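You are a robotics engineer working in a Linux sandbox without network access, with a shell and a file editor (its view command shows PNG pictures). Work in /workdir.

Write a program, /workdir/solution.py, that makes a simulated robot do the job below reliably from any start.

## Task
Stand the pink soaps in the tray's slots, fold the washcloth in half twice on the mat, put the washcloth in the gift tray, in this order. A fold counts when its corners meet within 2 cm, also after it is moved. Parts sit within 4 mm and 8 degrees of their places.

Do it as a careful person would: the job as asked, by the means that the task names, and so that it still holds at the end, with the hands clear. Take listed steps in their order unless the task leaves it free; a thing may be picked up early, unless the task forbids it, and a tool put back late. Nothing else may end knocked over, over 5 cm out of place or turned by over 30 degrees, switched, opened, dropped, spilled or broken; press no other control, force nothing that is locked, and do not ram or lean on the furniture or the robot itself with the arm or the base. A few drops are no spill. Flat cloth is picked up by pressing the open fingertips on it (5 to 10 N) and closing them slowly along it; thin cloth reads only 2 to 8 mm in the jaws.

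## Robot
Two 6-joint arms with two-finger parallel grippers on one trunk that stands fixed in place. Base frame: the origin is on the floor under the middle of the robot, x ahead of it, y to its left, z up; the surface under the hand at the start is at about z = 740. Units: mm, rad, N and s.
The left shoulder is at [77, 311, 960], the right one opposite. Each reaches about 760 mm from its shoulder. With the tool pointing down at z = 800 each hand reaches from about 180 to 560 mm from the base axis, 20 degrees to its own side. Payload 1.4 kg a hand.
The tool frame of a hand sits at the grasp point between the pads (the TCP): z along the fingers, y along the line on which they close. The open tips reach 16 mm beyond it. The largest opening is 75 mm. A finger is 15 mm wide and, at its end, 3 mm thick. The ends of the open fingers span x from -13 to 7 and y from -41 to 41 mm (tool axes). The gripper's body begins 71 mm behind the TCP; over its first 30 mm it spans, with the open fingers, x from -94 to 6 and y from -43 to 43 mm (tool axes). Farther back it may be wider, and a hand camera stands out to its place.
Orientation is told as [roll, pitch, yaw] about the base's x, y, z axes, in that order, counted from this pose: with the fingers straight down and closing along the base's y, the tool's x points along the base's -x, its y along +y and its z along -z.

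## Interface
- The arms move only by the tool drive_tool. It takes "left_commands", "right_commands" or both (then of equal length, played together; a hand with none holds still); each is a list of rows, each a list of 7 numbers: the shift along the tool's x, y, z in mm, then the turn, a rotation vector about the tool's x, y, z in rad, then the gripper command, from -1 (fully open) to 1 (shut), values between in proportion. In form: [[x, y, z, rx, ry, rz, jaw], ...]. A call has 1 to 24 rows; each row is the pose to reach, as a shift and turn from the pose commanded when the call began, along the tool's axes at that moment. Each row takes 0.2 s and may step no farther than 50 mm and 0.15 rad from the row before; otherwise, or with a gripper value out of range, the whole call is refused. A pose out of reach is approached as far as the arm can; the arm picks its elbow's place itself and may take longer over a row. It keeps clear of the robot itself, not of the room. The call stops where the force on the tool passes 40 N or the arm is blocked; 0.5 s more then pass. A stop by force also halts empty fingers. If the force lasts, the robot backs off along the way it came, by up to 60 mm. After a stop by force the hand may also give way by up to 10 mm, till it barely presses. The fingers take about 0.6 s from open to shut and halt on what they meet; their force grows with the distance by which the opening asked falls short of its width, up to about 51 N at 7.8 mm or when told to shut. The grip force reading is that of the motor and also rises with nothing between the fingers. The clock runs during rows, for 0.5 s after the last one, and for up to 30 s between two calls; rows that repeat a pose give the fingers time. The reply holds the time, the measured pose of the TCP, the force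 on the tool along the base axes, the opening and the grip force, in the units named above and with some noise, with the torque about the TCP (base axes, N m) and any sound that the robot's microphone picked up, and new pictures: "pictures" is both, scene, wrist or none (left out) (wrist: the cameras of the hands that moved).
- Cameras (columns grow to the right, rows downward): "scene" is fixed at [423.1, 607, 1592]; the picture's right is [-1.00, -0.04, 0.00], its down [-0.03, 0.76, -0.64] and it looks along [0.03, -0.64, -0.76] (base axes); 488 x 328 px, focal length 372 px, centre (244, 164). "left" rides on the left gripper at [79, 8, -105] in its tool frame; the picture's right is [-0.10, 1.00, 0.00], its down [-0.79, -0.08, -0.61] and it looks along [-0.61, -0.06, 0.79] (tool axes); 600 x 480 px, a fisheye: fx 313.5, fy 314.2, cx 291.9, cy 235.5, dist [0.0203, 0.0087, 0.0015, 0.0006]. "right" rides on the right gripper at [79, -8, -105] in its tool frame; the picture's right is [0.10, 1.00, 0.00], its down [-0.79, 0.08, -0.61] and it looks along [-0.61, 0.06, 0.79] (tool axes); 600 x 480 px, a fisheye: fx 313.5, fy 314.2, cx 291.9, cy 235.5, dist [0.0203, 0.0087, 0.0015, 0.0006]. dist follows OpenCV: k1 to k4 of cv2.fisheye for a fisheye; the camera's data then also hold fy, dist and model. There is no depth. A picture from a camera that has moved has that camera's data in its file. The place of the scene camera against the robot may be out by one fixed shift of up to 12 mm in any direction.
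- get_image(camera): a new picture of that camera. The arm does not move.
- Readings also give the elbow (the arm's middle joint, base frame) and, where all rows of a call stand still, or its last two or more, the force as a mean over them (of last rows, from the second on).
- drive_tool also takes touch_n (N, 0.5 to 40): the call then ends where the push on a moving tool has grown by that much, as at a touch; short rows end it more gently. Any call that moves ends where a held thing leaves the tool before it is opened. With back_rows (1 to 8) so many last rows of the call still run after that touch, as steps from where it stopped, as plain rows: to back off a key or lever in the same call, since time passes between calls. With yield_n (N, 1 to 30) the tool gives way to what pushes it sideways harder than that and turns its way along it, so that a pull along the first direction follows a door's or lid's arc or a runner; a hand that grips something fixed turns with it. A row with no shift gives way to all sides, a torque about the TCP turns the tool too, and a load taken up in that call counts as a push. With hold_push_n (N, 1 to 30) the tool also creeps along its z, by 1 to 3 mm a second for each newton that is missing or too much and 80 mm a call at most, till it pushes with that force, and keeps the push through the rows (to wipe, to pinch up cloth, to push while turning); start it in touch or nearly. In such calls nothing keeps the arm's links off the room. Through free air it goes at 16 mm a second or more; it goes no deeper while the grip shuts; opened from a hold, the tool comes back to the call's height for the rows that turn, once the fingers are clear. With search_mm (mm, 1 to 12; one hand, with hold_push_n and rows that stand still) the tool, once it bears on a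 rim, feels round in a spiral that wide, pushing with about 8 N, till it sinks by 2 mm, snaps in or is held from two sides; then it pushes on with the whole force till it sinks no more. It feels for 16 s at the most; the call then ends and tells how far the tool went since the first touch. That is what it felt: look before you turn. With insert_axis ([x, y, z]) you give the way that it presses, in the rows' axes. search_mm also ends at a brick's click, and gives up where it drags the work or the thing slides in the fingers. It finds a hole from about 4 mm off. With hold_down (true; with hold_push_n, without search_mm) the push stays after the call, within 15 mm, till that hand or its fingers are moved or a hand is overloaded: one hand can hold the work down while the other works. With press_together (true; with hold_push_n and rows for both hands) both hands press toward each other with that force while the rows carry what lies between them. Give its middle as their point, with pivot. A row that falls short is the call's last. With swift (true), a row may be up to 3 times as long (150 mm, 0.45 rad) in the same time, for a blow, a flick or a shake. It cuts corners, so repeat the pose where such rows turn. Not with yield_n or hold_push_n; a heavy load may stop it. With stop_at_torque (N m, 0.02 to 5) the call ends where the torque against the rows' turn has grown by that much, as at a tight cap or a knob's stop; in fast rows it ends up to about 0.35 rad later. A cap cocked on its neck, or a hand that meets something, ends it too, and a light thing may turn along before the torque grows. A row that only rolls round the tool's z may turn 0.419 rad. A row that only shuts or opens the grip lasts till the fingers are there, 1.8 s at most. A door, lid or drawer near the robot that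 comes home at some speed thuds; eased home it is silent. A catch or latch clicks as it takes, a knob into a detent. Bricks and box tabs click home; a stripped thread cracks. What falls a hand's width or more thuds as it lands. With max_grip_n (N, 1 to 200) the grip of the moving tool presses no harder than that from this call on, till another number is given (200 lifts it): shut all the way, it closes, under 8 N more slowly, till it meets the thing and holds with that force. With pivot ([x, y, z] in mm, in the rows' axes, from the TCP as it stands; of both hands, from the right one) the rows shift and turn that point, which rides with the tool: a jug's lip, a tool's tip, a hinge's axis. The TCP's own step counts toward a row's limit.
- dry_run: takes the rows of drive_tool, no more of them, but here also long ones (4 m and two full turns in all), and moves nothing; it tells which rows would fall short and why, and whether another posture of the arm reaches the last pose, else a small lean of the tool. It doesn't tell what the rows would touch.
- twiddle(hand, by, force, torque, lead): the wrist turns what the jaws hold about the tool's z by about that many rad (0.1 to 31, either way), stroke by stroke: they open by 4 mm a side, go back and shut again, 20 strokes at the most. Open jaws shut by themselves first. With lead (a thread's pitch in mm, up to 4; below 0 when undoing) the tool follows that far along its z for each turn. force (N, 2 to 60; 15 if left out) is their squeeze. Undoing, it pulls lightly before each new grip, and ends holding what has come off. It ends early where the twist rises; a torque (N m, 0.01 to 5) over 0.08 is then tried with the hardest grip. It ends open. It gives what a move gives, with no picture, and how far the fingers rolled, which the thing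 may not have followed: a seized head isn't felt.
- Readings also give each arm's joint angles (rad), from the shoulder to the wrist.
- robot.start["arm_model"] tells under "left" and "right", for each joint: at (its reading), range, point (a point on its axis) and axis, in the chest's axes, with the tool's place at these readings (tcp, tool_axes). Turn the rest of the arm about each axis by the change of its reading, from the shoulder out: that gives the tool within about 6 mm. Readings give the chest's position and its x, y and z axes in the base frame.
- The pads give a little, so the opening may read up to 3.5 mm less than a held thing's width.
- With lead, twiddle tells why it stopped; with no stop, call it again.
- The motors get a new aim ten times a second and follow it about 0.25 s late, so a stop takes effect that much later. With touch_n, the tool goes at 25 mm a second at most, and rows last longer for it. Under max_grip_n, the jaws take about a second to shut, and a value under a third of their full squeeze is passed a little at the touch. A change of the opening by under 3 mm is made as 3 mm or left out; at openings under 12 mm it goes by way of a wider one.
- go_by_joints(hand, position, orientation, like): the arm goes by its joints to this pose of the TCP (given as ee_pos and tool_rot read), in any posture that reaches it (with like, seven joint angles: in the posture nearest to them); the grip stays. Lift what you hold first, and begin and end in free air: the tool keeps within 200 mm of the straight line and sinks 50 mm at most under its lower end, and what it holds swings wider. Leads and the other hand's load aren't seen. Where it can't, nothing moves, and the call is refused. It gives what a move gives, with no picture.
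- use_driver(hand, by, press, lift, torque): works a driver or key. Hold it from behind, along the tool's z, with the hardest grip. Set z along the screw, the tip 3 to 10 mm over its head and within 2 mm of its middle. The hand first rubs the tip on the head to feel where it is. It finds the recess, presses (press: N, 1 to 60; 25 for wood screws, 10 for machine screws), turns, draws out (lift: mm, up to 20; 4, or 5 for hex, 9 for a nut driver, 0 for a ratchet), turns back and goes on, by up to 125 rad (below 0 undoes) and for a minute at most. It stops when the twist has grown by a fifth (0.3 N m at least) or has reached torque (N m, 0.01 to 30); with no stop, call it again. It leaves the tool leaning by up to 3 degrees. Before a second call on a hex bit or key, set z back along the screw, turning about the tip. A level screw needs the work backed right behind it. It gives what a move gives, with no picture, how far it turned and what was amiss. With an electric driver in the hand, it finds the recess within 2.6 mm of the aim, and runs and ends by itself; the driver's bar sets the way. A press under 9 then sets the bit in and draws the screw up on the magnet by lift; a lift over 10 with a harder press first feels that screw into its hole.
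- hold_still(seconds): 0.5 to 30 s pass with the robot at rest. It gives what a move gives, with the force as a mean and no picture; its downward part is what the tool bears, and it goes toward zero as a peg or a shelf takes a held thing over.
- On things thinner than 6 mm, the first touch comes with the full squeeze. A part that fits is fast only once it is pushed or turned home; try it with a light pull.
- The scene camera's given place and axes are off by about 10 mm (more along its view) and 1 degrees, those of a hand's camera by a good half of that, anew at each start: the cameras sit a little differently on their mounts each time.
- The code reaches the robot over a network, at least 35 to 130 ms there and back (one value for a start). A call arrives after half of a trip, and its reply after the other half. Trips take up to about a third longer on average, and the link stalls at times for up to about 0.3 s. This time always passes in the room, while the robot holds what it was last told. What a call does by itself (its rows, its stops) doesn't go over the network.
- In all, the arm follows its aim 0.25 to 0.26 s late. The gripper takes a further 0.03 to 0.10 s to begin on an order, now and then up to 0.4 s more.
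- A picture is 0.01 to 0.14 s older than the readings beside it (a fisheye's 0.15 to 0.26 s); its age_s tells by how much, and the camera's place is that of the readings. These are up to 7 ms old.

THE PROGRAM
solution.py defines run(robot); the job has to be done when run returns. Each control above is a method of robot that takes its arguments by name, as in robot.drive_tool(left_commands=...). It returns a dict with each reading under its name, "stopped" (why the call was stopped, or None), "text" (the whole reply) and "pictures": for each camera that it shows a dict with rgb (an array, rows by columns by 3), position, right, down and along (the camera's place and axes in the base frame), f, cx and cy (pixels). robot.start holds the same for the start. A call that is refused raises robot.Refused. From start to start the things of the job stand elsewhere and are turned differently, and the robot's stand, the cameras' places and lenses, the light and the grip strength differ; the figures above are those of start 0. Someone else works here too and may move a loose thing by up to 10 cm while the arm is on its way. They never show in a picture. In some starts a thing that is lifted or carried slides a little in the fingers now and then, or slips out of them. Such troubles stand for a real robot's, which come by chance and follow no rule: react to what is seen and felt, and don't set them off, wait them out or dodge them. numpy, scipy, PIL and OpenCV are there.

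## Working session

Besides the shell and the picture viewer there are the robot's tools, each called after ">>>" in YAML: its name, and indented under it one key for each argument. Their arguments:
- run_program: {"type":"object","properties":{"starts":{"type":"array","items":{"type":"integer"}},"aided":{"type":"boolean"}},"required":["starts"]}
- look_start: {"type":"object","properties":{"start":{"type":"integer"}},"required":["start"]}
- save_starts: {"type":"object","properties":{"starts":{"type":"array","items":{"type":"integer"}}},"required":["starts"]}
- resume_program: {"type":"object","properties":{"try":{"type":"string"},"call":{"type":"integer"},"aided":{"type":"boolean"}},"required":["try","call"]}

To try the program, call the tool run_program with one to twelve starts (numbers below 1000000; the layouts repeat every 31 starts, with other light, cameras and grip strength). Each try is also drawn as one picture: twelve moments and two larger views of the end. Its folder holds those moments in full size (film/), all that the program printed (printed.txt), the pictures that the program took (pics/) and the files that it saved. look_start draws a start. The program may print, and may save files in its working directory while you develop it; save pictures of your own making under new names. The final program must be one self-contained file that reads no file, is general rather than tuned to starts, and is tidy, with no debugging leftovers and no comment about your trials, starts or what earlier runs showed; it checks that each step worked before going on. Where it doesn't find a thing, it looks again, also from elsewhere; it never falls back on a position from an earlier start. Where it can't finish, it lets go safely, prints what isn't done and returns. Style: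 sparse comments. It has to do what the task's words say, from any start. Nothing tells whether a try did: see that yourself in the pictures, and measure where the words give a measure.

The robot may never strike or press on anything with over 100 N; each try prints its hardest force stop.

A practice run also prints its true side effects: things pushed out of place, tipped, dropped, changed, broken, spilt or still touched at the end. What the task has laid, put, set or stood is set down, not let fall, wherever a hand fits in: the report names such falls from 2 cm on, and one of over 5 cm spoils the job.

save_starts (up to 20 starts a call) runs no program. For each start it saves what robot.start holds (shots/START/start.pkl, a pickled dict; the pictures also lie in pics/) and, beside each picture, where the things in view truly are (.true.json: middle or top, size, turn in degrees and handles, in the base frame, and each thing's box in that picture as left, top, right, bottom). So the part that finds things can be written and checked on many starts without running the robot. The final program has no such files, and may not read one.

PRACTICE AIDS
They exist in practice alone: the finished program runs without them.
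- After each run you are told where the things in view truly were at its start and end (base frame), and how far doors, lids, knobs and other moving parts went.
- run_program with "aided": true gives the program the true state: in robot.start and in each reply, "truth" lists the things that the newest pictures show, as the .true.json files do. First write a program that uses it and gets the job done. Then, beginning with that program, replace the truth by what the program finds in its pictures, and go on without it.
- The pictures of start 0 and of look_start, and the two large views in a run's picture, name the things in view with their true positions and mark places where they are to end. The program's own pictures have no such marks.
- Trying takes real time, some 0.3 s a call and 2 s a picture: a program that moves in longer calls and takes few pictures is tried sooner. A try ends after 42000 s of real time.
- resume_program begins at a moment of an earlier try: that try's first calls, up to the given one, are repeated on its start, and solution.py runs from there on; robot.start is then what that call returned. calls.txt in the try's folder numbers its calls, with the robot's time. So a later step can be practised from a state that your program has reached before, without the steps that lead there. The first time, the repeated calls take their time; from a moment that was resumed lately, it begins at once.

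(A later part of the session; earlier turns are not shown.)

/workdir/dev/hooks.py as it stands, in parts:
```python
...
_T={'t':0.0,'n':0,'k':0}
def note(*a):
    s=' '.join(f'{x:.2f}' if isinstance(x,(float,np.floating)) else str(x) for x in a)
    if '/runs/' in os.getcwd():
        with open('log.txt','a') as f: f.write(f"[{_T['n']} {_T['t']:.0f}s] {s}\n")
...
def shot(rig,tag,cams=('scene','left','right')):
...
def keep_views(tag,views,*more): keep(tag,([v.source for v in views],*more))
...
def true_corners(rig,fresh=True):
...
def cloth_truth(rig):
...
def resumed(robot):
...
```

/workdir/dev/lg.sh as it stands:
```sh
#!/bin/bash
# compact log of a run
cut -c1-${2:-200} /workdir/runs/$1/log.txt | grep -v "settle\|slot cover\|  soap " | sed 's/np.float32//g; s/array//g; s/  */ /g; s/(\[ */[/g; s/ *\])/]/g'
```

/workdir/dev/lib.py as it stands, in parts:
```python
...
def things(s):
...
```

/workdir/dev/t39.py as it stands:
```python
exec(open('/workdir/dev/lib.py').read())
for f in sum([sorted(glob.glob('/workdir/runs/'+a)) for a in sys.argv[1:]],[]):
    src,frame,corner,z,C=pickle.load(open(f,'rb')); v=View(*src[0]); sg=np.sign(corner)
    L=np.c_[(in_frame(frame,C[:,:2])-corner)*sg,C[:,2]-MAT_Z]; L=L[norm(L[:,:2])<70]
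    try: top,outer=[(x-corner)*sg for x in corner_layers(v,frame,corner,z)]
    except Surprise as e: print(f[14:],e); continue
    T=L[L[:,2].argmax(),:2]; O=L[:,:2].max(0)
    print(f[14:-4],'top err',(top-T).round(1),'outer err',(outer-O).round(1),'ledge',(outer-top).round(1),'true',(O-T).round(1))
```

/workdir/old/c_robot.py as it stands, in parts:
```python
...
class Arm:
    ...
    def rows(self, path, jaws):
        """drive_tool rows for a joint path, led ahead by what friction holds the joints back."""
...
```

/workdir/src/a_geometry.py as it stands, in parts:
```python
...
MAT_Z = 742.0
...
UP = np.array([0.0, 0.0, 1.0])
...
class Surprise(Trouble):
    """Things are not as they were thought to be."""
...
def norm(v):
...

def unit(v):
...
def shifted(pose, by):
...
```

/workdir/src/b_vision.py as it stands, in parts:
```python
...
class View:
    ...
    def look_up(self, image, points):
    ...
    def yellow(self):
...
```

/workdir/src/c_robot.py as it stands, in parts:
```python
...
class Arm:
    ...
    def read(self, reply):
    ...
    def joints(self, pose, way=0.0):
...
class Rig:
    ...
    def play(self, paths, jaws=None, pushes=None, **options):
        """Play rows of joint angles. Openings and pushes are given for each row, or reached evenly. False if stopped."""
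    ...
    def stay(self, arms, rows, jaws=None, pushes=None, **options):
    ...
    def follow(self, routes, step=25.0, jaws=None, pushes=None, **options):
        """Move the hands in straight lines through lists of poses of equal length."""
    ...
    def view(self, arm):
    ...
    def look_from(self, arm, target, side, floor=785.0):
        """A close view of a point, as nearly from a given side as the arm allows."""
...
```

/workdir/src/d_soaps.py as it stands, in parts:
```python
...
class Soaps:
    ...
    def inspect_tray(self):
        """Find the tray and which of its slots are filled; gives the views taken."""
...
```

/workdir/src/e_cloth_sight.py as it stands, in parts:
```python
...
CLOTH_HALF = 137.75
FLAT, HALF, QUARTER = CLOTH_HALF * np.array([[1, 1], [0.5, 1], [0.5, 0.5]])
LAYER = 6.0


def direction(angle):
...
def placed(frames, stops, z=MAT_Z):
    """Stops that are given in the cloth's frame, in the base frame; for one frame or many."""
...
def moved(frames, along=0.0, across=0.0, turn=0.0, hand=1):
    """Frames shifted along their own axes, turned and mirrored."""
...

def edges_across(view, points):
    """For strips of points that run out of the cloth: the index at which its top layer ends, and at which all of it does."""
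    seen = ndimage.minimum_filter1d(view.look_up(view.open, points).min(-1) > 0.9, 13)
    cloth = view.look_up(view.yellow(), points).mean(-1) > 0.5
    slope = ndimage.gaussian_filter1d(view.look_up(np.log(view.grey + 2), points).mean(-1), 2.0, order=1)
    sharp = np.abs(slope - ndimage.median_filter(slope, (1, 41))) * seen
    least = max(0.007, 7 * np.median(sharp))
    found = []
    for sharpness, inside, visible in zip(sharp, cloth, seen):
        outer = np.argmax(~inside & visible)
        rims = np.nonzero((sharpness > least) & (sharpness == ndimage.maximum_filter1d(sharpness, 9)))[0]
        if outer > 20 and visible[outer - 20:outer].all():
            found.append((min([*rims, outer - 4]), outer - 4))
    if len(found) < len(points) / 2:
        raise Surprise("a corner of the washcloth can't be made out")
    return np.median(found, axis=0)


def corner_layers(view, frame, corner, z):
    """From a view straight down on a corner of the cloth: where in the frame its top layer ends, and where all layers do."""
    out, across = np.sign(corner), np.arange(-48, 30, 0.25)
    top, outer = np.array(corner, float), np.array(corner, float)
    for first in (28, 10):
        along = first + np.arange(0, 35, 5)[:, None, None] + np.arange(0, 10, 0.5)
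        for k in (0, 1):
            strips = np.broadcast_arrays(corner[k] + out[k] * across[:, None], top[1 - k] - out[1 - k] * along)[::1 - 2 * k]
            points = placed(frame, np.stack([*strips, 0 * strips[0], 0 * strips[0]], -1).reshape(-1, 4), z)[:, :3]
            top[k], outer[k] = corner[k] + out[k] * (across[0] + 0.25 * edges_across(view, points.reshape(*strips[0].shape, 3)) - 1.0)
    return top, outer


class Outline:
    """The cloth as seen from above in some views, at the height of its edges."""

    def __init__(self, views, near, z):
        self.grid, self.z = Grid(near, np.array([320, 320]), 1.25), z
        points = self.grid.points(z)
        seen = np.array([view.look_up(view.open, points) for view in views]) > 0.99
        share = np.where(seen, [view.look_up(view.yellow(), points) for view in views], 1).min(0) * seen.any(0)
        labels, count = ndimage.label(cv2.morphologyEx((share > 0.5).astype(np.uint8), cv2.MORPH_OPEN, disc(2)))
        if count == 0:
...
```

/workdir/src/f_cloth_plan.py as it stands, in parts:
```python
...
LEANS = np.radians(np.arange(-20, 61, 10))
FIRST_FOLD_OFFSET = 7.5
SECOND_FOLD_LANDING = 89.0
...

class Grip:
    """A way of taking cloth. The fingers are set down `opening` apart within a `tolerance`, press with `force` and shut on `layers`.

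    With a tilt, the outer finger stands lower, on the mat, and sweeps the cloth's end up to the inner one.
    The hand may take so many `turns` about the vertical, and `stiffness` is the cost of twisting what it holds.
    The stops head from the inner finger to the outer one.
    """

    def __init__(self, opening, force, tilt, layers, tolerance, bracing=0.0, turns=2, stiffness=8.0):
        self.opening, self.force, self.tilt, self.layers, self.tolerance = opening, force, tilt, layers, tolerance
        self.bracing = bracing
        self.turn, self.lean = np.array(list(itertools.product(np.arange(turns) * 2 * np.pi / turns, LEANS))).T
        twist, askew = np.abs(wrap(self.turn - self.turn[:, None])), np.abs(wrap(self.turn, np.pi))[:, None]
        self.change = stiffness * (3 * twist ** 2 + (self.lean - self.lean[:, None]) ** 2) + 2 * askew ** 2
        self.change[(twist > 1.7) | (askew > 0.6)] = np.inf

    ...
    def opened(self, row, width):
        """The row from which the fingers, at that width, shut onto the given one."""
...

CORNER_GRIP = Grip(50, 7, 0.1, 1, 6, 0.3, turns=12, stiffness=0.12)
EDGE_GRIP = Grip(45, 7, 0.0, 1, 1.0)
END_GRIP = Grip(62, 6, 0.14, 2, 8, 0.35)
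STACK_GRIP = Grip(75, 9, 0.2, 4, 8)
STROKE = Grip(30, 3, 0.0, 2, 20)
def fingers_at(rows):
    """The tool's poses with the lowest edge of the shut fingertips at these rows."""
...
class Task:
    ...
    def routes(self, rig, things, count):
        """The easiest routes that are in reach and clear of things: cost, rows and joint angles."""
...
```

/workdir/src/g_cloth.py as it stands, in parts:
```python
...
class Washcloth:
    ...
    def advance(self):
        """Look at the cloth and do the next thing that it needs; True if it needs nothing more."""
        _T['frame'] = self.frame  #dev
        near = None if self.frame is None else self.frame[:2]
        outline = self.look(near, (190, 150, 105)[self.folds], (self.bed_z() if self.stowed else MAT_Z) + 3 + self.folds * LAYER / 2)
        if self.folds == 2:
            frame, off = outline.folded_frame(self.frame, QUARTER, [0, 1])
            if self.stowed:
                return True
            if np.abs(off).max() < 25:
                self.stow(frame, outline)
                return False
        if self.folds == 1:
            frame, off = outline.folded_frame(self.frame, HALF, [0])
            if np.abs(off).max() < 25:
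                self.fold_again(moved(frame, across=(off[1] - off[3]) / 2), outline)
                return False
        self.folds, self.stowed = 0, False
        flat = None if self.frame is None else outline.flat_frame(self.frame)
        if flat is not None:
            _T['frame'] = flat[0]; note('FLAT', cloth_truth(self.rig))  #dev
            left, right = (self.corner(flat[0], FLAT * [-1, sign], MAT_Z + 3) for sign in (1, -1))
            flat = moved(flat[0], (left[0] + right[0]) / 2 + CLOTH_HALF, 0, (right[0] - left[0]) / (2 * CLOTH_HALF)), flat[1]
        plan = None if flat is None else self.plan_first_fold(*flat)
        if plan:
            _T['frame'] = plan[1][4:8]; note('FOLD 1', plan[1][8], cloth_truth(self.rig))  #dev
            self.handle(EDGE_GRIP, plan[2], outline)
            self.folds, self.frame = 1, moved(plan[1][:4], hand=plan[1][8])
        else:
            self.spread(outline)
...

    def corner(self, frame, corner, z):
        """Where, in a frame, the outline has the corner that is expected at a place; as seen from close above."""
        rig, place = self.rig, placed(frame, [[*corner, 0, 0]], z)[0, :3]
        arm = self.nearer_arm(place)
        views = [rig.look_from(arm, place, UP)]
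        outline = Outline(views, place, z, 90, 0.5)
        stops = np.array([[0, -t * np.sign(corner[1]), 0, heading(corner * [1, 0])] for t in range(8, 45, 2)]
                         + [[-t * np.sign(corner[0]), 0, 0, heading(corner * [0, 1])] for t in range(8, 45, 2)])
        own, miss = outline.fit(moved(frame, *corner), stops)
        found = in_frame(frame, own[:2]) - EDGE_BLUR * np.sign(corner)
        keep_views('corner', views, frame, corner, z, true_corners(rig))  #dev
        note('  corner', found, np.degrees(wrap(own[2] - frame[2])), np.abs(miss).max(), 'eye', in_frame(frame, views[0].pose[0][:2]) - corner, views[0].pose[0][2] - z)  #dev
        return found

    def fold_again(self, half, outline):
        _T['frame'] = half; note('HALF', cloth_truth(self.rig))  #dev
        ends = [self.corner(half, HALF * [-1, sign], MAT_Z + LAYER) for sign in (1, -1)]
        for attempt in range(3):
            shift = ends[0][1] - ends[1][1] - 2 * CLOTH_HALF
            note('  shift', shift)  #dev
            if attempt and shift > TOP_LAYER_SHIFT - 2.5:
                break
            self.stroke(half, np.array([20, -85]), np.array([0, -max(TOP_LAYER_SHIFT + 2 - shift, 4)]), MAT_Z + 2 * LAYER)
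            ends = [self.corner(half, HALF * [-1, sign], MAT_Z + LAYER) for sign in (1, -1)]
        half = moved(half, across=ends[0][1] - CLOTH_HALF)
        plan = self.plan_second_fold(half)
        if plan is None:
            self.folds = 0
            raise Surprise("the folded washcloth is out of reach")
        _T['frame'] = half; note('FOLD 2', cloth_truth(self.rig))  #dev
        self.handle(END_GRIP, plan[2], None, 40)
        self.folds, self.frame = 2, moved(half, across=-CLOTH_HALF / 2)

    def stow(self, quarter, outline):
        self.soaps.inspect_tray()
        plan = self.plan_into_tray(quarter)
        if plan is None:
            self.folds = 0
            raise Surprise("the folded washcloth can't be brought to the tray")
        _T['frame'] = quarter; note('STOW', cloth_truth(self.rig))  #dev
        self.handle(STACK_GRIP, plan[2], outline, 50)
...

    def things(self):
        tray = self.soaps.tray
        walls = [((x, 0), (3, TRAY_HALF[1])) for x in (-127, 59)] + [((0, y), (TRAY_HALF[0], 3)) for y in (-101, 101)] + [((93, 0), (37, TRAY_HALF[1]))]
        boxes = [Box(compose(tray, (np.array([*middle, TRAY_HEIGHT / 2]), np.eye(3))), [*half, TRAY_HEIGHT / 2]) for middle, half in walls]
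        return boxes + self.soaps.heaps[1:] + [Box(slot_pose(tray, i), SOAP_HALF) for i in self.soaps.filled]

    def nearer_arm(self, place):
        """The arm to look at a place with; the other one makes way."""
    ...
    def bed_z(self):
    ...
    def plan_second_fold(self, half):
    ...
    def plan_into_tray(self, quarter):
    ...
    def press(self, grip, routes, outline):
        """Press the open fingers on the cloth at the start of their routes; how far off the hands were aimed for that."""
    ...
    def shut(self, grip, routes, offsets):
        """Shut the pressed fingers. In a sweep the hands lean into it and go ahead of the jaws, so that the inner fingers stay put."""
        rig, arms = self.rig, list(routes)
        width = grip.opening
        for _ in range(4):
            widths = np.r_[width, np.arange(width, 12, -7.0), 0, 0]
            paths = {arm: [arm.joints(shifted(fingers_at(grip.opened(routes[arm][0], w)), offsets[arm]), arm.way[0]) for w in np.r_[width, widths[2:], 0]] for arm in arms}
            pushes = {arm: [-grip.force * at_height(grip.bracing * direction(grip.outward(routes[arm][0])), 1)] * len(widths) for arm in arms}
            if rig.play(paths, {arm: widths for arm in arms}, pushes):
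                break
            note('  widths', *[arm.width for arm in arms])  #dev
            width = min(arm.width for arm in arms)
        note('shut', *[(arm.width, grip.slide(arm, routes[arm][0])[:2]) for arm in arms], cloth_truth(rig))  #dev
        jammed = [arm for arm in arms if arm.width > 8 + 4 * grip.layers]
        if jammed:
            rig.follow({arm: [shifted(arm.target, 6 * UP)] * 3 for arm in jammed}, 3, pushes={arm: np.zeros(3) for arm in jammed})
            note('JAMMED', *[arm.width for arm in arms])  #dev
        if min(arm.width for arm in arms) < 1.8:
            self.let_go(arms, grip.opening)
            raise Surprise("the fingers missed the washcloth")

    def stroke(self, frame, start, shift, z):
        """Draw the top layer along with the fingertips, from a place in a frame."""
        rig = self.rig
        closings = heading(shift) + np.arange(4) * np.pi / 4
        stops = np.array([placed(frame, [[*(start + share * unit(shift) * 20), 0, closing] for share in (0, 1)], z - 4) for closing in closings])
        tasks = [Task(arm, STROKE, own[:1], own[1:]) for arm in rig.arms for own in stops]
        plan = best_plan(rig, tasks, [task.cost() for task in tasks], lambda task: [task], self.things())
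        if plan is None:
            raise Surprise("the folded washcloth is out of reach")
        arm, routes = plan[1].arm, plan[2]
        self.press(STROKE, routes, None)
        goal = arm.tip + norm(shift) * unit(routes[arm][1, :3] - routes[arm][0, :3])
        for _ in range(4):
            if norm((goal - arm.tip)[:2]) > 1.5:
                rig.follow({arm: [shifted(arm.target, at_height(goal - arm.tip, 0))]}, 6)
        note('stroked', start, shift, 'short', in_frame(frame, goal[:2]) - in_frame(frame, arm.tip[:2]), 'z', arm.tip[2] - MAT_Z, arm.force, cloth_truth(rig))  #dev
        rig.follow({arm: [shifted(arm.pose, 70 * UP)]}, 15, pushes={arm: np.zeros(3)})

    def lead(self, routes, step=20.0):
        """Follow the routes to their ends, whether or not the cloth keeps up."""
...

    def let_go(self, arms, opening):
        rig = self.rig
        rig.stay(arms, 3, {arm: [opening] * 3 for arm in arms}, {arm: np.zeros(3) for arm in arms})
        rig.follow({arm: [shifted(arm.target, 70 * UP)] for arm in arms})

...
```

```bash
cd /workdir && python3 - <<'EOF'
p='src/e_cloth_sight.py'; s=open(p).read()
a=s.index("def edges_across"); b=s.index("class Outline:")
s=s[:a]+'''def edges_across(view, points):
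    """For strips of points that run out of the cloth: the index at which its top layer ends, and at which all of it does."""
    seen = ndimage.minimum_filter1d(view.look_up(view.open, points).min(-1) > 0.9, 13)
    cloth = view.look_up(view.yellow(), points).mean(-1) > 0.5
    slope = ndimage.gaussian_filter1d(view.look_up(np.log(view.grey + 2), points).mean(-1), 2.0, order=1)
    sharp = np.abs(slope - ndimage.median_filter(slope, (1, 41))) * seen
    peaks = (sharp > max(0.007, 7 * np.median(sharp))) & (sharp == ndimage.maximum_filter1d(sharp, 9))
    found = np.full((len(points), 2), np.nan)
    for ends, rims, inside, visible in zip(found, peaks, cloth, seen):
        outer = np.argmax(~inside & visible) - 4
        if outer > 20 and visible[outer - 20:outer].all():
            ends[:] = min([*np.nonzero(rims)[0], outer]), outer
    return found


def line_start(along, across):
    """Where the straight line begins that most of these points lie on."""
    known = np.isfinite(across)
    if known.mean() < 0.5:
        raise Surprise("a corner of the washcloth can't be made out")
    slopes = np.linspace(-0.25, 0.25, 51)[:, None]
    starts = across[known] - slopes * along[known]
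    middles = np.median(starts, axis=1, keepdims=True)
    return middles[np.argmin(np.minimum(np.abs(starts - middles), 1.5).mean(1) + 2 * np.abs(slopes[:, 0])), 0]


def corner_layers(view, frame, corner, z):
    """From a view straight down on a corner of the cloth: where in the frame its top layer ends, and where all layers do."""
    out, across = np.sign(corner), np.arange(-48, 30, 0.25)
    top, outer = np.array(corner, float), np.array(corner, float)
    for first in (30, 9):
        along = first + np.arange(0, 40, 4.0)
        for k in (0, 1):
            inward = along[:, None, None] + np.arange(-4, 4.1, 0.5)
            strips = np.broadcast_arrays(corner[k] + out[k] * across[:, None], top[1 - k] - out[1 - k] * inward)[::1 - 2 * k]
            points = placed(frame, np.stack([*strips, 0 * strips[0], 0 * strips[0]], -1).reshape(-1, 4), z)[:, :3]
            ends = across[0] + 0.25 * edges_across(view, points.reshape(*strips[0].shape, 3))
            top[k], outer[k] = (corner[k] + out[k] * (line_start(along, end) - HEM) for end in ends.T)
    return top, outer


'''+s[b:]
s=s.replace("LAYER = 6.0\n","LAYER = 6.0\nHEM = 1.0\n")
open(p,'w').write(s)
EOF
python3 dev/t39.py '047_start0/k*corner*' '048_start0/k*rim*'
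```

```text
047_start0/k003_corner top err [ 2.  -0.7] outer err [ 2.  -0.7] ledge [0. 0.] true [0. 0.]
047_start0/k004_corner top err [ 0.5 -0.6] outer err [0.5 0. ] ledge [0.  0.6] true [0. 0.]
047_start0/k007_corner top err [ 2.2 -0.1] outer err [ 0.9 -0.1] ledge [8.5 0. ] true [9.7 0. ]
047_start0/k008_corner top err [2.  0.3] outer err [ 2.  -1.4] ledge [0.  9.9] true [ 0.  11.6]
047_start0/k009_corner top err [ 4.3 -0.3] outer err [1.4 0.1] ledge [6.8 0.3] true [9.7 0. ]
047_start0/k010_corner top err [-0.3 -1.2] outer err [-0.3 -3. ] ledge [0.  9.8] true [ 0.  11.6]
048_start0/k001_rim_half top err [ 2.8 -0.3] outer err [ 1.1 -0.3] ledge [8. 0.] true [9.7 0. ]
048_start0/k002_rim_half top err [-0.1 -0.3] outer err [-0.1 -2.2] ledge [0.  9.7] true [ 0.  11.6]
048_start0/k003_rim_half top err [1.  0.9] outer err [ 1.  -0.4] ledge [ 0.  11.9] true [ 0.  13.1]
048_start0/k004_rim_half top err [0.7 0.2] outer err [1.1 0.4] ledge [0.4 0.2] true [0. 0.]
048_start0/k005_rim_quarter top err [ 0.7 -0.7] outer err [ 1.1 -1.1] ledge [ 2.4 12.6] true [ 2.1 13. ]
048_start0/k006_rim_tray top err [2.4 1.3] outer err [2.3 1.9] ledge [-0.2 18. ] true [ 0.  17.4]
```

```bash
cd /workdir && python3 - <<'EOF'
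p='src/g_cloth.py'; s=open(p).read()
a=s.index("    def corner(self, frame"); b=s.index("    def things(self)")
s=s[:a]+'''    def corner(self, frame, corner, z):
        """Where in a frame the top layer ends at a corner, and where all layers do."""
        rig, place = self.rig, placed(frame, [[*corner, 0, 0]], z)[0, :3]
        view = rig.look_from(self.nearer_arm(place), place, UP)
        keep_views('corner', [view], frame, corner, z, true_corners(rig))  #dev
        top, outer = corner_layers(view, frame, corner, z)
        note('  corner', top.round(1), 'ledge', ((outer - top) * np.sign(corner)).round(1))  #dev
        return top, outer

    def align(self, half):
        """Stroke the top layer into the place that it needs for the second fold; the frame of the bottom layer."""
        _T['frame'] = half; note('HALF', cloth_truth(self.rig))  #dev
        for strokes_left in range(6, -1, -1):
            top, outer = np.moveaxis([self.corner(half, HALF * [-1, end], MAT_Z + 1.5 * LAYER) for end in (1, -1)], 1, 0)
            ledges = (outer - top) * [[-1, 1], [-1, -1]]
            lengthwise = ledges[0, 1] - ledges[1, 1] - END_LEDGE
            sidewise = np.where(ledges[:, 0] > 1.5, SIDE_LEDGE - ledges[:, 0], SIDE_LEDGE + 3)
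            if abs(lengthwise) < 3.5 and np.abs(sidewise).max() < 3.5 or not strokes_left:
                break
            end = int(lengthwise < 0) if abs(lengthwise) > 3 else np.abs(sidewise).argmax()
            shift = np.array([sidewise[end], lengthwise])
            self.stroke(half, np.array([-20, 92 - 184 * end]), 1.2 * shift + 2 * unit(shift), MAT_Z + 2 * LAYER)
        if abs(lengthwise) > 7 or np.abs(sidewise).max() > 7.5:
            raise Surprise("the corners don't meet after the first fold")
        return moved(half, outer[:, 0].mean() + HALF[0], outer[0, 1] - HALF[1], (outer[1, 0] - outer[0, 0]) / (2 * CLOTH_HALF))

    def fold_again(self, half):
        plan = self.plan_second_fold(half)
        if plan is None:
            raise Surprise("the folded washcloth is out of reach")
        _T['frame'] = half; note('FOLD 2', cloth_truth(self.rig))  #dev
        self.handle(END_GRIP, plan[2], None)
        self.folds, self.frame = 2, moved(half, across=-CLOTH_HALF / 2)

    def tidy(self, quarter, floor):
        """Stroke the top layer of the twice folded cloth toward the corners under it; how far it stays from them."""
        _T['frame'] = quarter; note('QUARTER', cloth_truth(self.rig))  #dev
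        for strokes_left in range(2, -1, -1):
            top, outer = self.corner(quarter, -QUARTER, floor + 3 * LAYER)
            if norm(outer - top) < 13 or not strokes_left:
                return norm(outer - top)
            shift = (outer - top) * (1.1 - 6 / norm(outer - top))
            self.stroke(quarter, top + 42 + shift / 2, shift + 2 * unit(shift), floor + 3.5 * LAYER)

    def stow(self, quarter, outline):
        self.soaps.inspect_tray()
        plan = self.plan_into_tray(quarter)
        if plan is None:
            self.folds = 0
            raise Surprise("the folded washcloth can't be brought to the tray")
        _T['frame'] = quarter; note('STOW', cloth_truth(self.rig))  #dev
        self.handle(STACK_GRIP, plan[2], outline)
        self.stowed, self.frame = True, plan[1]

'''+s[b:]
s=s.replace('''            if self.stowed:
                return True
''','''            self.tidy(frame, self.bed_z() if self.stowed else MAT_Z)
            if self.stowed:
                return True
''')
s=s.replace("self.fold_again(moved(frame, across=(off[1] - off[3]) / 2), outline)","self.fold_again(self.align(moved(frame, across=(off[1] - off[3]) / 2)))")
s=s.replace("(self.corner(flat[0], FLAT * [-1, sign], MAT_Z + 3) for sign","(self.corner(flat[0], FLAT * [-1, sign], MAT_Z + 3)[1] for sign")
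s=s.replace('''        """Draw the top layer along with the fingertips, from a place in a frame."""''','''        """Draw the top layer along with the fingertips, by a shift through a place in a frame."""''')
s=s.replace("def stroke(self, frame, start, shift, z)","def stroke(self, frame, place, shift, z)").replace("[[*(start + share * unit(shift) * 20), 0, closing] for share in (0, 1)]","[[*(place + share * shift), 0, closing] for share in (-0.5, 0.5)]").replace("note('stroked', start, shift,","note('stroked', place.round(), shift.round(),")
a=s.index("    def let_go(self"); 
s=s[:a]+'''    def let_go(self, grip, routes):
        """Open the fingers at the ends of their routes; an inner finger that stands on the cloth doesn't drag it."""
        rig, arms = self.rig, list(routes)
        if grip is STACK_GRIP:
            widths = np.linspace(14, grip.release, 6)
            paths = {arm: [arm.joints(fingers_at(grip.opened(rows[-1], width)), arm.way[0]) for width in np.r_[widths, grip.release]] for arm, rows in routes.items()}
            rig.play(paths, {arm: np.r_[0, widths] for arm in arms})
        rig.stay(arms, 3, {arm: [grip.release] * 3 for arm in arms}, {arm: np.zeros(3) for arm in arms})
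        rig.follow({arm: [shifted(arm.target, 70 * UP)] for arm in arms})

    def handle(self, grip, routes, outline):
        self.shut(grip, routes, self.press(grip, routes, outline))
        self.lead(routes)
        self.let_go(grip, routes)


'''
s=s.replace("            self.let_go(arms, grip.opening)\n","            self.let_go(grip, {arm: rows[:1] for arm, rows in routes.items()})\n")
open(p,'w').write(s)

p='src/f_cloth_plan.py'; s=open(p).read()
a=s.index("FIRST_FOLD_OFFSET"); b=s.index("class Grip")
s=s[:a]+'''FIRST_FOLD_OFFSET = 9.5
SECOND_FOLD_LANDING = 89.0
# The inner layer creeps out in the second fold; set back by this much at the end that is carried, it does so at both ends alike.
END_LEDGE = 11.0
# A narrow ledge along the open side shows where the bottom layer ends.
SIDE_LEDGE = 3.5


'''+s[b:]
s=s.replace("tolerance, bracing=0.0, turns=2","tolerance, release=45, bracing=0.0, turns=2").replace("        self.bracing = bracing\n","        self.release, self.bracing = release, bracing\n")
s=s.replace("Grip(50, 7, 0.1, 1, 6, 0.3, turns","Grip(50, 7, 0.1, 1, 6, bracing=0.3, turns").replace("Grip(62, 6, 0.14, 2, 8, 0.35)","Grip(62, 6, 0.14, 2, 8, release=40, bracing=0.45)").replace("Grip(75, 9, 0.2, 4, 8)","Grip(75, 9, 0.2, 4, 8, release=62)")
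open(p,'w').write(s)
EOF
cat > exp/e27.py <<'EOF'
def run(robot):
    rig,w=resumed(robot); S=int(re.search(r'start(\d+)',os.getcwd()).group(1))
    w.run(); note('CLOTH DONE',cloth_truth(rig))
    shot(rig,'end',('scene','right'))
import re
EOF
python3 dev/build.py exp/e27.py
```

```text
(no output)
```

>>> resume_program:
  try: "032_start0"
  call: 141
  aided: true

```text
start 0: the program crashed; ended at 1255 s after 560 calls; force stops 0; side effects: none; picture: runs/049_start0/film.png
truly, at the start (base frame, mm): gift tray middle [533.0, -296.0, 756.0], turned -12.0 degrees; guest soap middle [344.0, 283.0, 767.0], turned -115.0 degrees; guest soap middle [536.0, 206.0, 767.0], turned -7.0 degrees; guest soap middle [369.0, 190.0, 767.0], turned -35.0 degrees; guest soap middle [522.0, 152.0, 767.0], turned 161.0 degrees; washcloth middle [441.0, -27.0, 760.0], its own corners [[454.0, -25.0, 745.0], [529.0, -109.0, 745.0], [321.0, -20.0, 745.0], [446.0, 112.0, 746.0]], 40% lying open; mat top [488.0, -40.0, 742.0], turned -90.0 degrees; gift tray top [500.0, -289.0, 746.0], turned -12.0 degrees; brown mailer right front ear middle [369.0, 433.0, 741.0], turned to -0.0 degrees (shut 90.0, open 0.0); brown mailer front wall middle [368.0, 540.0, 741.0], turned to 0.0 degrees (shut 90.0, open 0.0); brown mailer right outer wall middle [447.0, 424.0, 741.0], turned to -0.0 degrees (shut 90.0, open 0.0); brown mailer right wall top middle [447.0, 393.0, 741.0], turned to -0.0 degrees (shut 90.0, open 0.0); brown mailer middle [447.0, 540.0, 741.0], turned -90.0 degrees; brown mailer right inner wall middle [447.0, 363.0, 741.0], turned to -0.0 degrees (shut 90.0, open 0.0); brown mailer left front ear middle [369.0, 647.0, 741.0], turned to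 -0.0 degrees (shut 90.0, open 0.0); banded soap bar middle [448.0, 270.0, 755.0], turned -4.0 degrees
truly, at the end (base frame, mm): gift tray middle [531.0, -296.0, 756.0], turned -12.0 degrees; guest soap middle [638.0, -243.0, 774.0], turned 167.0 degrees; guest soap middle [617.0, -340.0, 773.0], turned 167.0 degrees; guest soap middle [606.0, -389.0, 772.0], turned 167.0 degrees; guest soap middle [628.0, -292.0, 773.0], turned -13.0 degrees; washcloth middle [465.0, -27.0, 757.0], its own corners [[403.0, -93.0, 784.0], [405.0, -82.0, 745.0], [408.0, -93.0, 760.0], [415.0, -103.0, 771.0]], 26% lying open; mat top [488.0, -40.0, 742.0], turned -90.0 degrees; gift tray top [498.0, -288.0, 746.0], turned -12.0 degrees; brown mailer right front ear middle [369.0, 433.0, 741.0], turned to -0.0 degrees (shut 90.0, open 0.0); brown mailer front wall middle [368.0, 540.0, 741.0], turned to 0.0 degrees (shut 90.0, open 0.0); brown mailer right wall top middle [447.0, 393.0, 741.0], turned to -0.0 degrees (shut 90.0, open 0.0); brown mailer right inner wall middle [447.0, 363.0, 741.0], turned to -0.0 degrees (shut 90.0, open 0.0); brown mailer right outer wall middle [447.0, 424.0, 741.0], turned to -0.0 degrees (shut 90.0, open 0.0); banded soap bar middle [448.0, 270.0, 755.0], turned -4.0 degrees; brown mailer middle [447.0, 540.0, 741.0], turned -90.0 degrees; brown mailer right back ear middle [525.0, 433.0, 741.0], turned to 0.0 degrees (shut 90.0, open 0.0)
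truly, parts that move: brown mailer right front ear turns from 90 (shut) to 0 (open) degrees: -0 at the start, -0 to -0 on the way, -0 at the end; brown mailer front wall turns from 90 (shut) to 0 (open) degrees: 0 at the start, 0 to 0 on the way, 0 at the end; brown mailer right outer wall turns from 90 (shut) to 0 (open) degrees: -0 at the start, -0 to -0 on the way, -0 at the end; brown mailer right wall top turns from 90 (shut) to 0 (open) degrees: -0 at the start, -0 to -0 on the way, -0 at the end; brown mailer right inner wall turns from 90 (shut) to 0 (open) degrees: -0 at the start, -0 to -0 on the way, -0 at the end; brown mailer left front ear turns from 90 (shut) to 0 (open) degrees: -0 at the start, -0 to -0 on the way, -0 at the end; brown mailer right back ear turns from 90 (shut) to 0 (open) degrees: 0 at the start, 0 to 0 on the way, 0 at the end; brown mailer right lid wing turns from 90 (shut) to 0 (open) degrees: 0 at the start, 0 to 0 on the way, 0 at the end
Traceback (most recent call last):
  File "solution.py", line 2379, in run
    w.run(); note('CLOTH DONE',cloth_truth(rig))
    ~~~~~^^
  File "solution.py", line 1921, in run
    raise Trouble("the washcloth could not be folded neatly")
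<run_path>.Trouble: the washcloth could not be folded neatly
```

```bash
cd /workdir && dev/lg.sh 049_start0 170 | grep -v "flat?\|^.*look\| plan\|pressed\|folded?"
```

```text
[13 281s] SPREAD [[425.31, 84.53], [337.78, -31.85]]
[21 299s] shut (5.0, [-0.28, 4.85]) (6.5, [5.19, 4.]) C (451,-26,3) (526,-110,3) (339,-13,10) (430,89,8) span 221
[25 310s] led (4.2, [-2.17, -11.77, 3.95]) (6.3, [-0.16, 17.37, 5.74]) C (301,97,5) (324,-171,17) (565,-94,31) (559,112,20) span 368
[36 332s] SPREAD [[327.29, 79.88], [345.3 , -150.31]]
[45 349s] shut (2.7, [3.75, -7.23]) (2.7, [-2.92, 0.79]) C (-115,72,17) (-102,-152,21) (147,-161,8) (132,113,6) span 353
[49 359s] led (2.5, [-2.51, -5.1 , 2.52]) (2.5, [-1.46, 4.13, 2.79]) C (129,137,30) (127,-102,33) (-123,-120,3) (-114,158,4) span 360
[61 381s] FLAT C (133,142,9) (138,-129,3) (-138,-140,3) (-138,138,4) span 391
[65 390s] corner [-139. 137.6] ledge [-0. 0.]
[69 397s] SURPRISE a corner of the washcloth can't be made out
[79 414s] FLAT C (135,142,9) (140,-130,3) (-136,-140,3) (-136,138,4) span 391
[83 422s] corner [-137. 137.2] ledge [-0. 0.]
[87 429s] SURPRISE a corner of the washcloth can't be made out
[96 441s] FLAT C (133,141,9) (138,-131,3) (-138,-141,3) (-138,137,4) span 391
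[101 452s] corner [-139.3 137.2] ledge [-0. 0.]
[105 459s] SURPRISE a corner of the washcloth can't be made out
[114 473s] FLAT C (132,142,9) (138,-130,3) (-138,-141,3) (-139,138,4) span 391
[118 480s] corner [-141. 137.] ledge [-0. 0.]
[122 488s] SURPRISE a corner of the washcloth can't be made out
[130 497s] FLAT C (135,140,9) (139,-132,3) (-137,-142,3) (-136,137,4) span 391
[134 504s] corner [-137.5 136.8] ledge [-0. 0.]
[138 512s] SURPRISE a corner of the washcloth can't be made out
[147 524s] FLAT C (134,142,9) (140,-130,3) (-136,-141,3) (-137,137,4) span 391
[151 532s] corner [-138.5 137.2] ledge [-0. 0.]
[155 539s] SURPRISE a corner of the washcloth can't be made out
[164 554s] FLAT C (134,143,9) (140,-129,3) (-135,-141,3) (-137,137,4) span 391
[168 561s] corner [-138.3 136.4] ledge [-0. 0.8]
[172 568s] SURPRISE a corner of the washcloth can't be made out
[180 579s] FLAT C (131,142,9) (136,-130,3) (-140,-140,3) (-140,138,4) span 391
[184 587s] corner [-140.8 138.4] ledge [-0. 0.]
[188 594s] SURPRISE a corner of the washcloth can't be made out
[196 604s] FLAT C (134,141,9) (138,-131,3) (-137,-140,3) (-137,138,4) span 391
[200 614s] corner [-137.8 138.2] ledge [ 0. -0.2]
[204 622s] SURPRISE a corner of the washcloth can't be made out
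[212 634s] FLAT C (134,141,9) (138,-131,3) (-138,-140,3) (-137,138,4) span 391
[216 643s] corner [-138.3 138.2] ledge [-0. -0.2]
[220 650s] SURPRISE a corner of the washcloth can't be made out
[229 662s] FLAT C (133,143,9) (139,-129,3) (-136,-140,3) (-138,138,4) span 391
[233 669s] corner [-138.5 138.6] ledge [-0. -0.3]
[237 676s] SURPRISE a corner of the washcloth can't be made out
[246 693s] FLAT C (134,141,9) (138,-131,3) (-138,-141,3) (-137,137,4) span 391
[250 701s] corner [-138.7 137.2] ledge [-0. 0.]
[254 708s] SURPRISE a corner of the washcloth can't be made out
[263 722s] FLAT C (133,141,9) (138,-131,3) (-138,-141,3) (-138,137,4) span 391
[267 730s] corner [-138.8 136.2] ledge [0. 0.]
[271 737s] SURPRISE a corner of the washcloth can't be made out
[280 751s] FLAT C (135,140,9) (140,-132,3) (-136,-141,3) (-136,137,4) span 391
[284 759s] corner [-137.2 137. ] ledge [-0. 0.]
[288 766s] SURPRISE a corner of the washcloth can't be made out
[297 780s] FLAT C (134,142,9) (140,-130,3) (-136,-141,3) (-137,137,4) span 391
[301 788s] corner [-137.1 137.4] ledge [-0. 0.]
[305 795s] SURPRISE a corner of the washcloth can't be made out
[313 809s] SPREAD [[354.05, 136.28], [371.63, -100.39]]
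[326 830s] shut (3.8, [7.03, -6.96]) (2.5, [-9.24, -7.27]) C (137,133,7) (132,-140,3) (-118,-126,2) (-108,108,7) span 363
[330 840s] led (3.8, [-1.13, -4.83, 3.28]) (2.5, [-0.07, 3.47, 4.69]) C (-126,124,1) (-107,-149,3) (105,-115,11) (114,114,22) span 344
[342 860s] FLAT C (-138,136,1) (-136,-138,3) (139,-136,8) (131,132,14) span 389
[346 868s] corner [-140.4 137.5] ledge [-0. 0.1]
[350 878s] SURPRISE a corner of the washcloth can't be made out
[358 885s] FLAT C (-138,139,1) (-138,-135,3) (137,-136,8) (131,133,14) span 389
[362 894s] corner [-138.5 140. ] ledge [-0. 0.]
[366 904s] SURPRISE a corner of the washcloth can't be made out
[374 916s] SPREAD [[366.51, 123.26], [400.24, -105.41]]
[383 936s] shut (4.2, [3.07, -5.13]) (5.2, [-3.96, 0.64]) C (-95,100,6) (-81,-116,5) (164,-133,8) (143,136,14) span 348
[387 947s] led (3.6, [-1.02, -4.7 , 3.98]) (4.8, [0.42, 3.53, 4.2]) C (110,120,20) (121,-110,25) (-124,-147,3) (-139,129,1) span 355
[399 968s] FLAT C (136,137,9) (136,-130,17) (-135,-136,3) (-137,140,1) span 384
[404 979s] corner [-138.6 141.2] ledge [-0. 0.]
[408 988s] corner [-136.8 -137.6] ledge [0.5 0.7]
[409 988s] FOLD 1 1.00 C (136,136,9) (135,-130,17) (-135,-136,3) (-137,141,1) span 384
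[428 1020s] ! ['stopped in row 4 (right hand): the held thing left the tool; the commanded pose is now the measured one']
[428 1020s] widths 29.60 29.40
[430 1027s] shut (6.9, [0.65, -1.78]) (6.5, [1.54, 1.39]) C (116,142,8) (124,-128,17) (-119,-137,3) (-118,140,1) span 364
[433 1033s] led (4.0, [-0.83, -2.2 , -0.94]) (3.8, [-2.99, -1.73, -0.15]) C (-58,181,1) (-72,-95,3) (-58,-102,13) (-50,172,7) span 283
[445 1053s] HALF C (-69,144,1) (-69,-132,3) (-55,-139,13) (-61,135,7) span 283
[449 1062s] corner [-61.8 136.8] ledge [8.5 6. ]
[453 1071s] corner [ -53.6 -138.7] ledge [16.8 -0. ]
[460 1082s] stroked [-20 -92] [-18. -7.] short [-1.22 -0.19] z 7.27 [ 5.3 3.5 -0.1] C (-70,142,1) (-69,-132,3) (-66,-140,19) (-62,133,7) span 282
[465 1092s] corner [-62.4 134.5] ledge [9. 6.8]
[469 1102s] corner [ -64.6 -141. ] ledge [ 4.8 -0.5]
[478 1112s] stroked [-20 -92] [-2. -6.] short [-0.4 0.65] z 6.67 [5.5 4.2 0.2] C (-71,141,1) (-69,-132,3) (-66,-141,19) (-62,131,7) span 282
[483 1123s] corner [-64.4 132.1] ledge [7.7 8.2]
[487 1132s] corner [ -64.6 -141. ] ledge [4.4 0.2]
[496 1147s] stroked [-20 92] [-7. -5.] short [ 0.04 -0.23] z 6.70 [ 4.8 -1.3 0.8] C (-77,138,1) (-69,-132,3) (-66,-141,20) (-69,127,7) span 279
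[500 1150s] corner [-71.9 129.7] ledge [8.5 8.2]
[504 1158s] corner [ -64.1 -140.6] ledge [4.3 0.1]
[513 1173s] stroked [-20 92] [-8. -4.] short [-0.37 0.38] z 6.43 [ 4.2 -0.7 0.6] C (-86,133,1) (-69,-132,3) (-66,-141,20) (-78,123,8) span 275
[517 1177s] corner [-82.6 126.3] ledge [6.3 7.6]
[521 1184s] corner [ -65.1 -141.1] ledge [ 4.3 -0.1]
[522 1184s] FOLD 2 C (-66,141,1) (-67,-124,3) (-65,-133,20) (-60,132,7) span 275
[529 1204s] shut (7.1, [-5.88, 1.38]) C (-40,135,1) (-67,-124,3) (-65,-133,20) (-47,121,13) span 269
[532 1208s] led (7.3, [-1.06, 2.44, 1.92]) C (-40,-49,32) (-67,-124,3) (-64,-133,20) (-48,-65,44) span 88
[543 1232s] QUARTER C (-64,-65,40) (-68,-57,3) (-66,-67,19) (-57,-75,29) span 21
[546 1235s] corner [-60.1 -65.2] ledge [ 9.6 11. ]
[556 1251s] stroked [-21. -27.] [-8. -9.] short [0.23 0.1 ] z 15.11 [ 4.8 3.9 -0.7] C (-61,-64,39) (-68,-57,2) (-65,-68,18) (-59,-77,26) span 22
[560 1255s] SURPRISE a corner of the washcloth can't be made out
```

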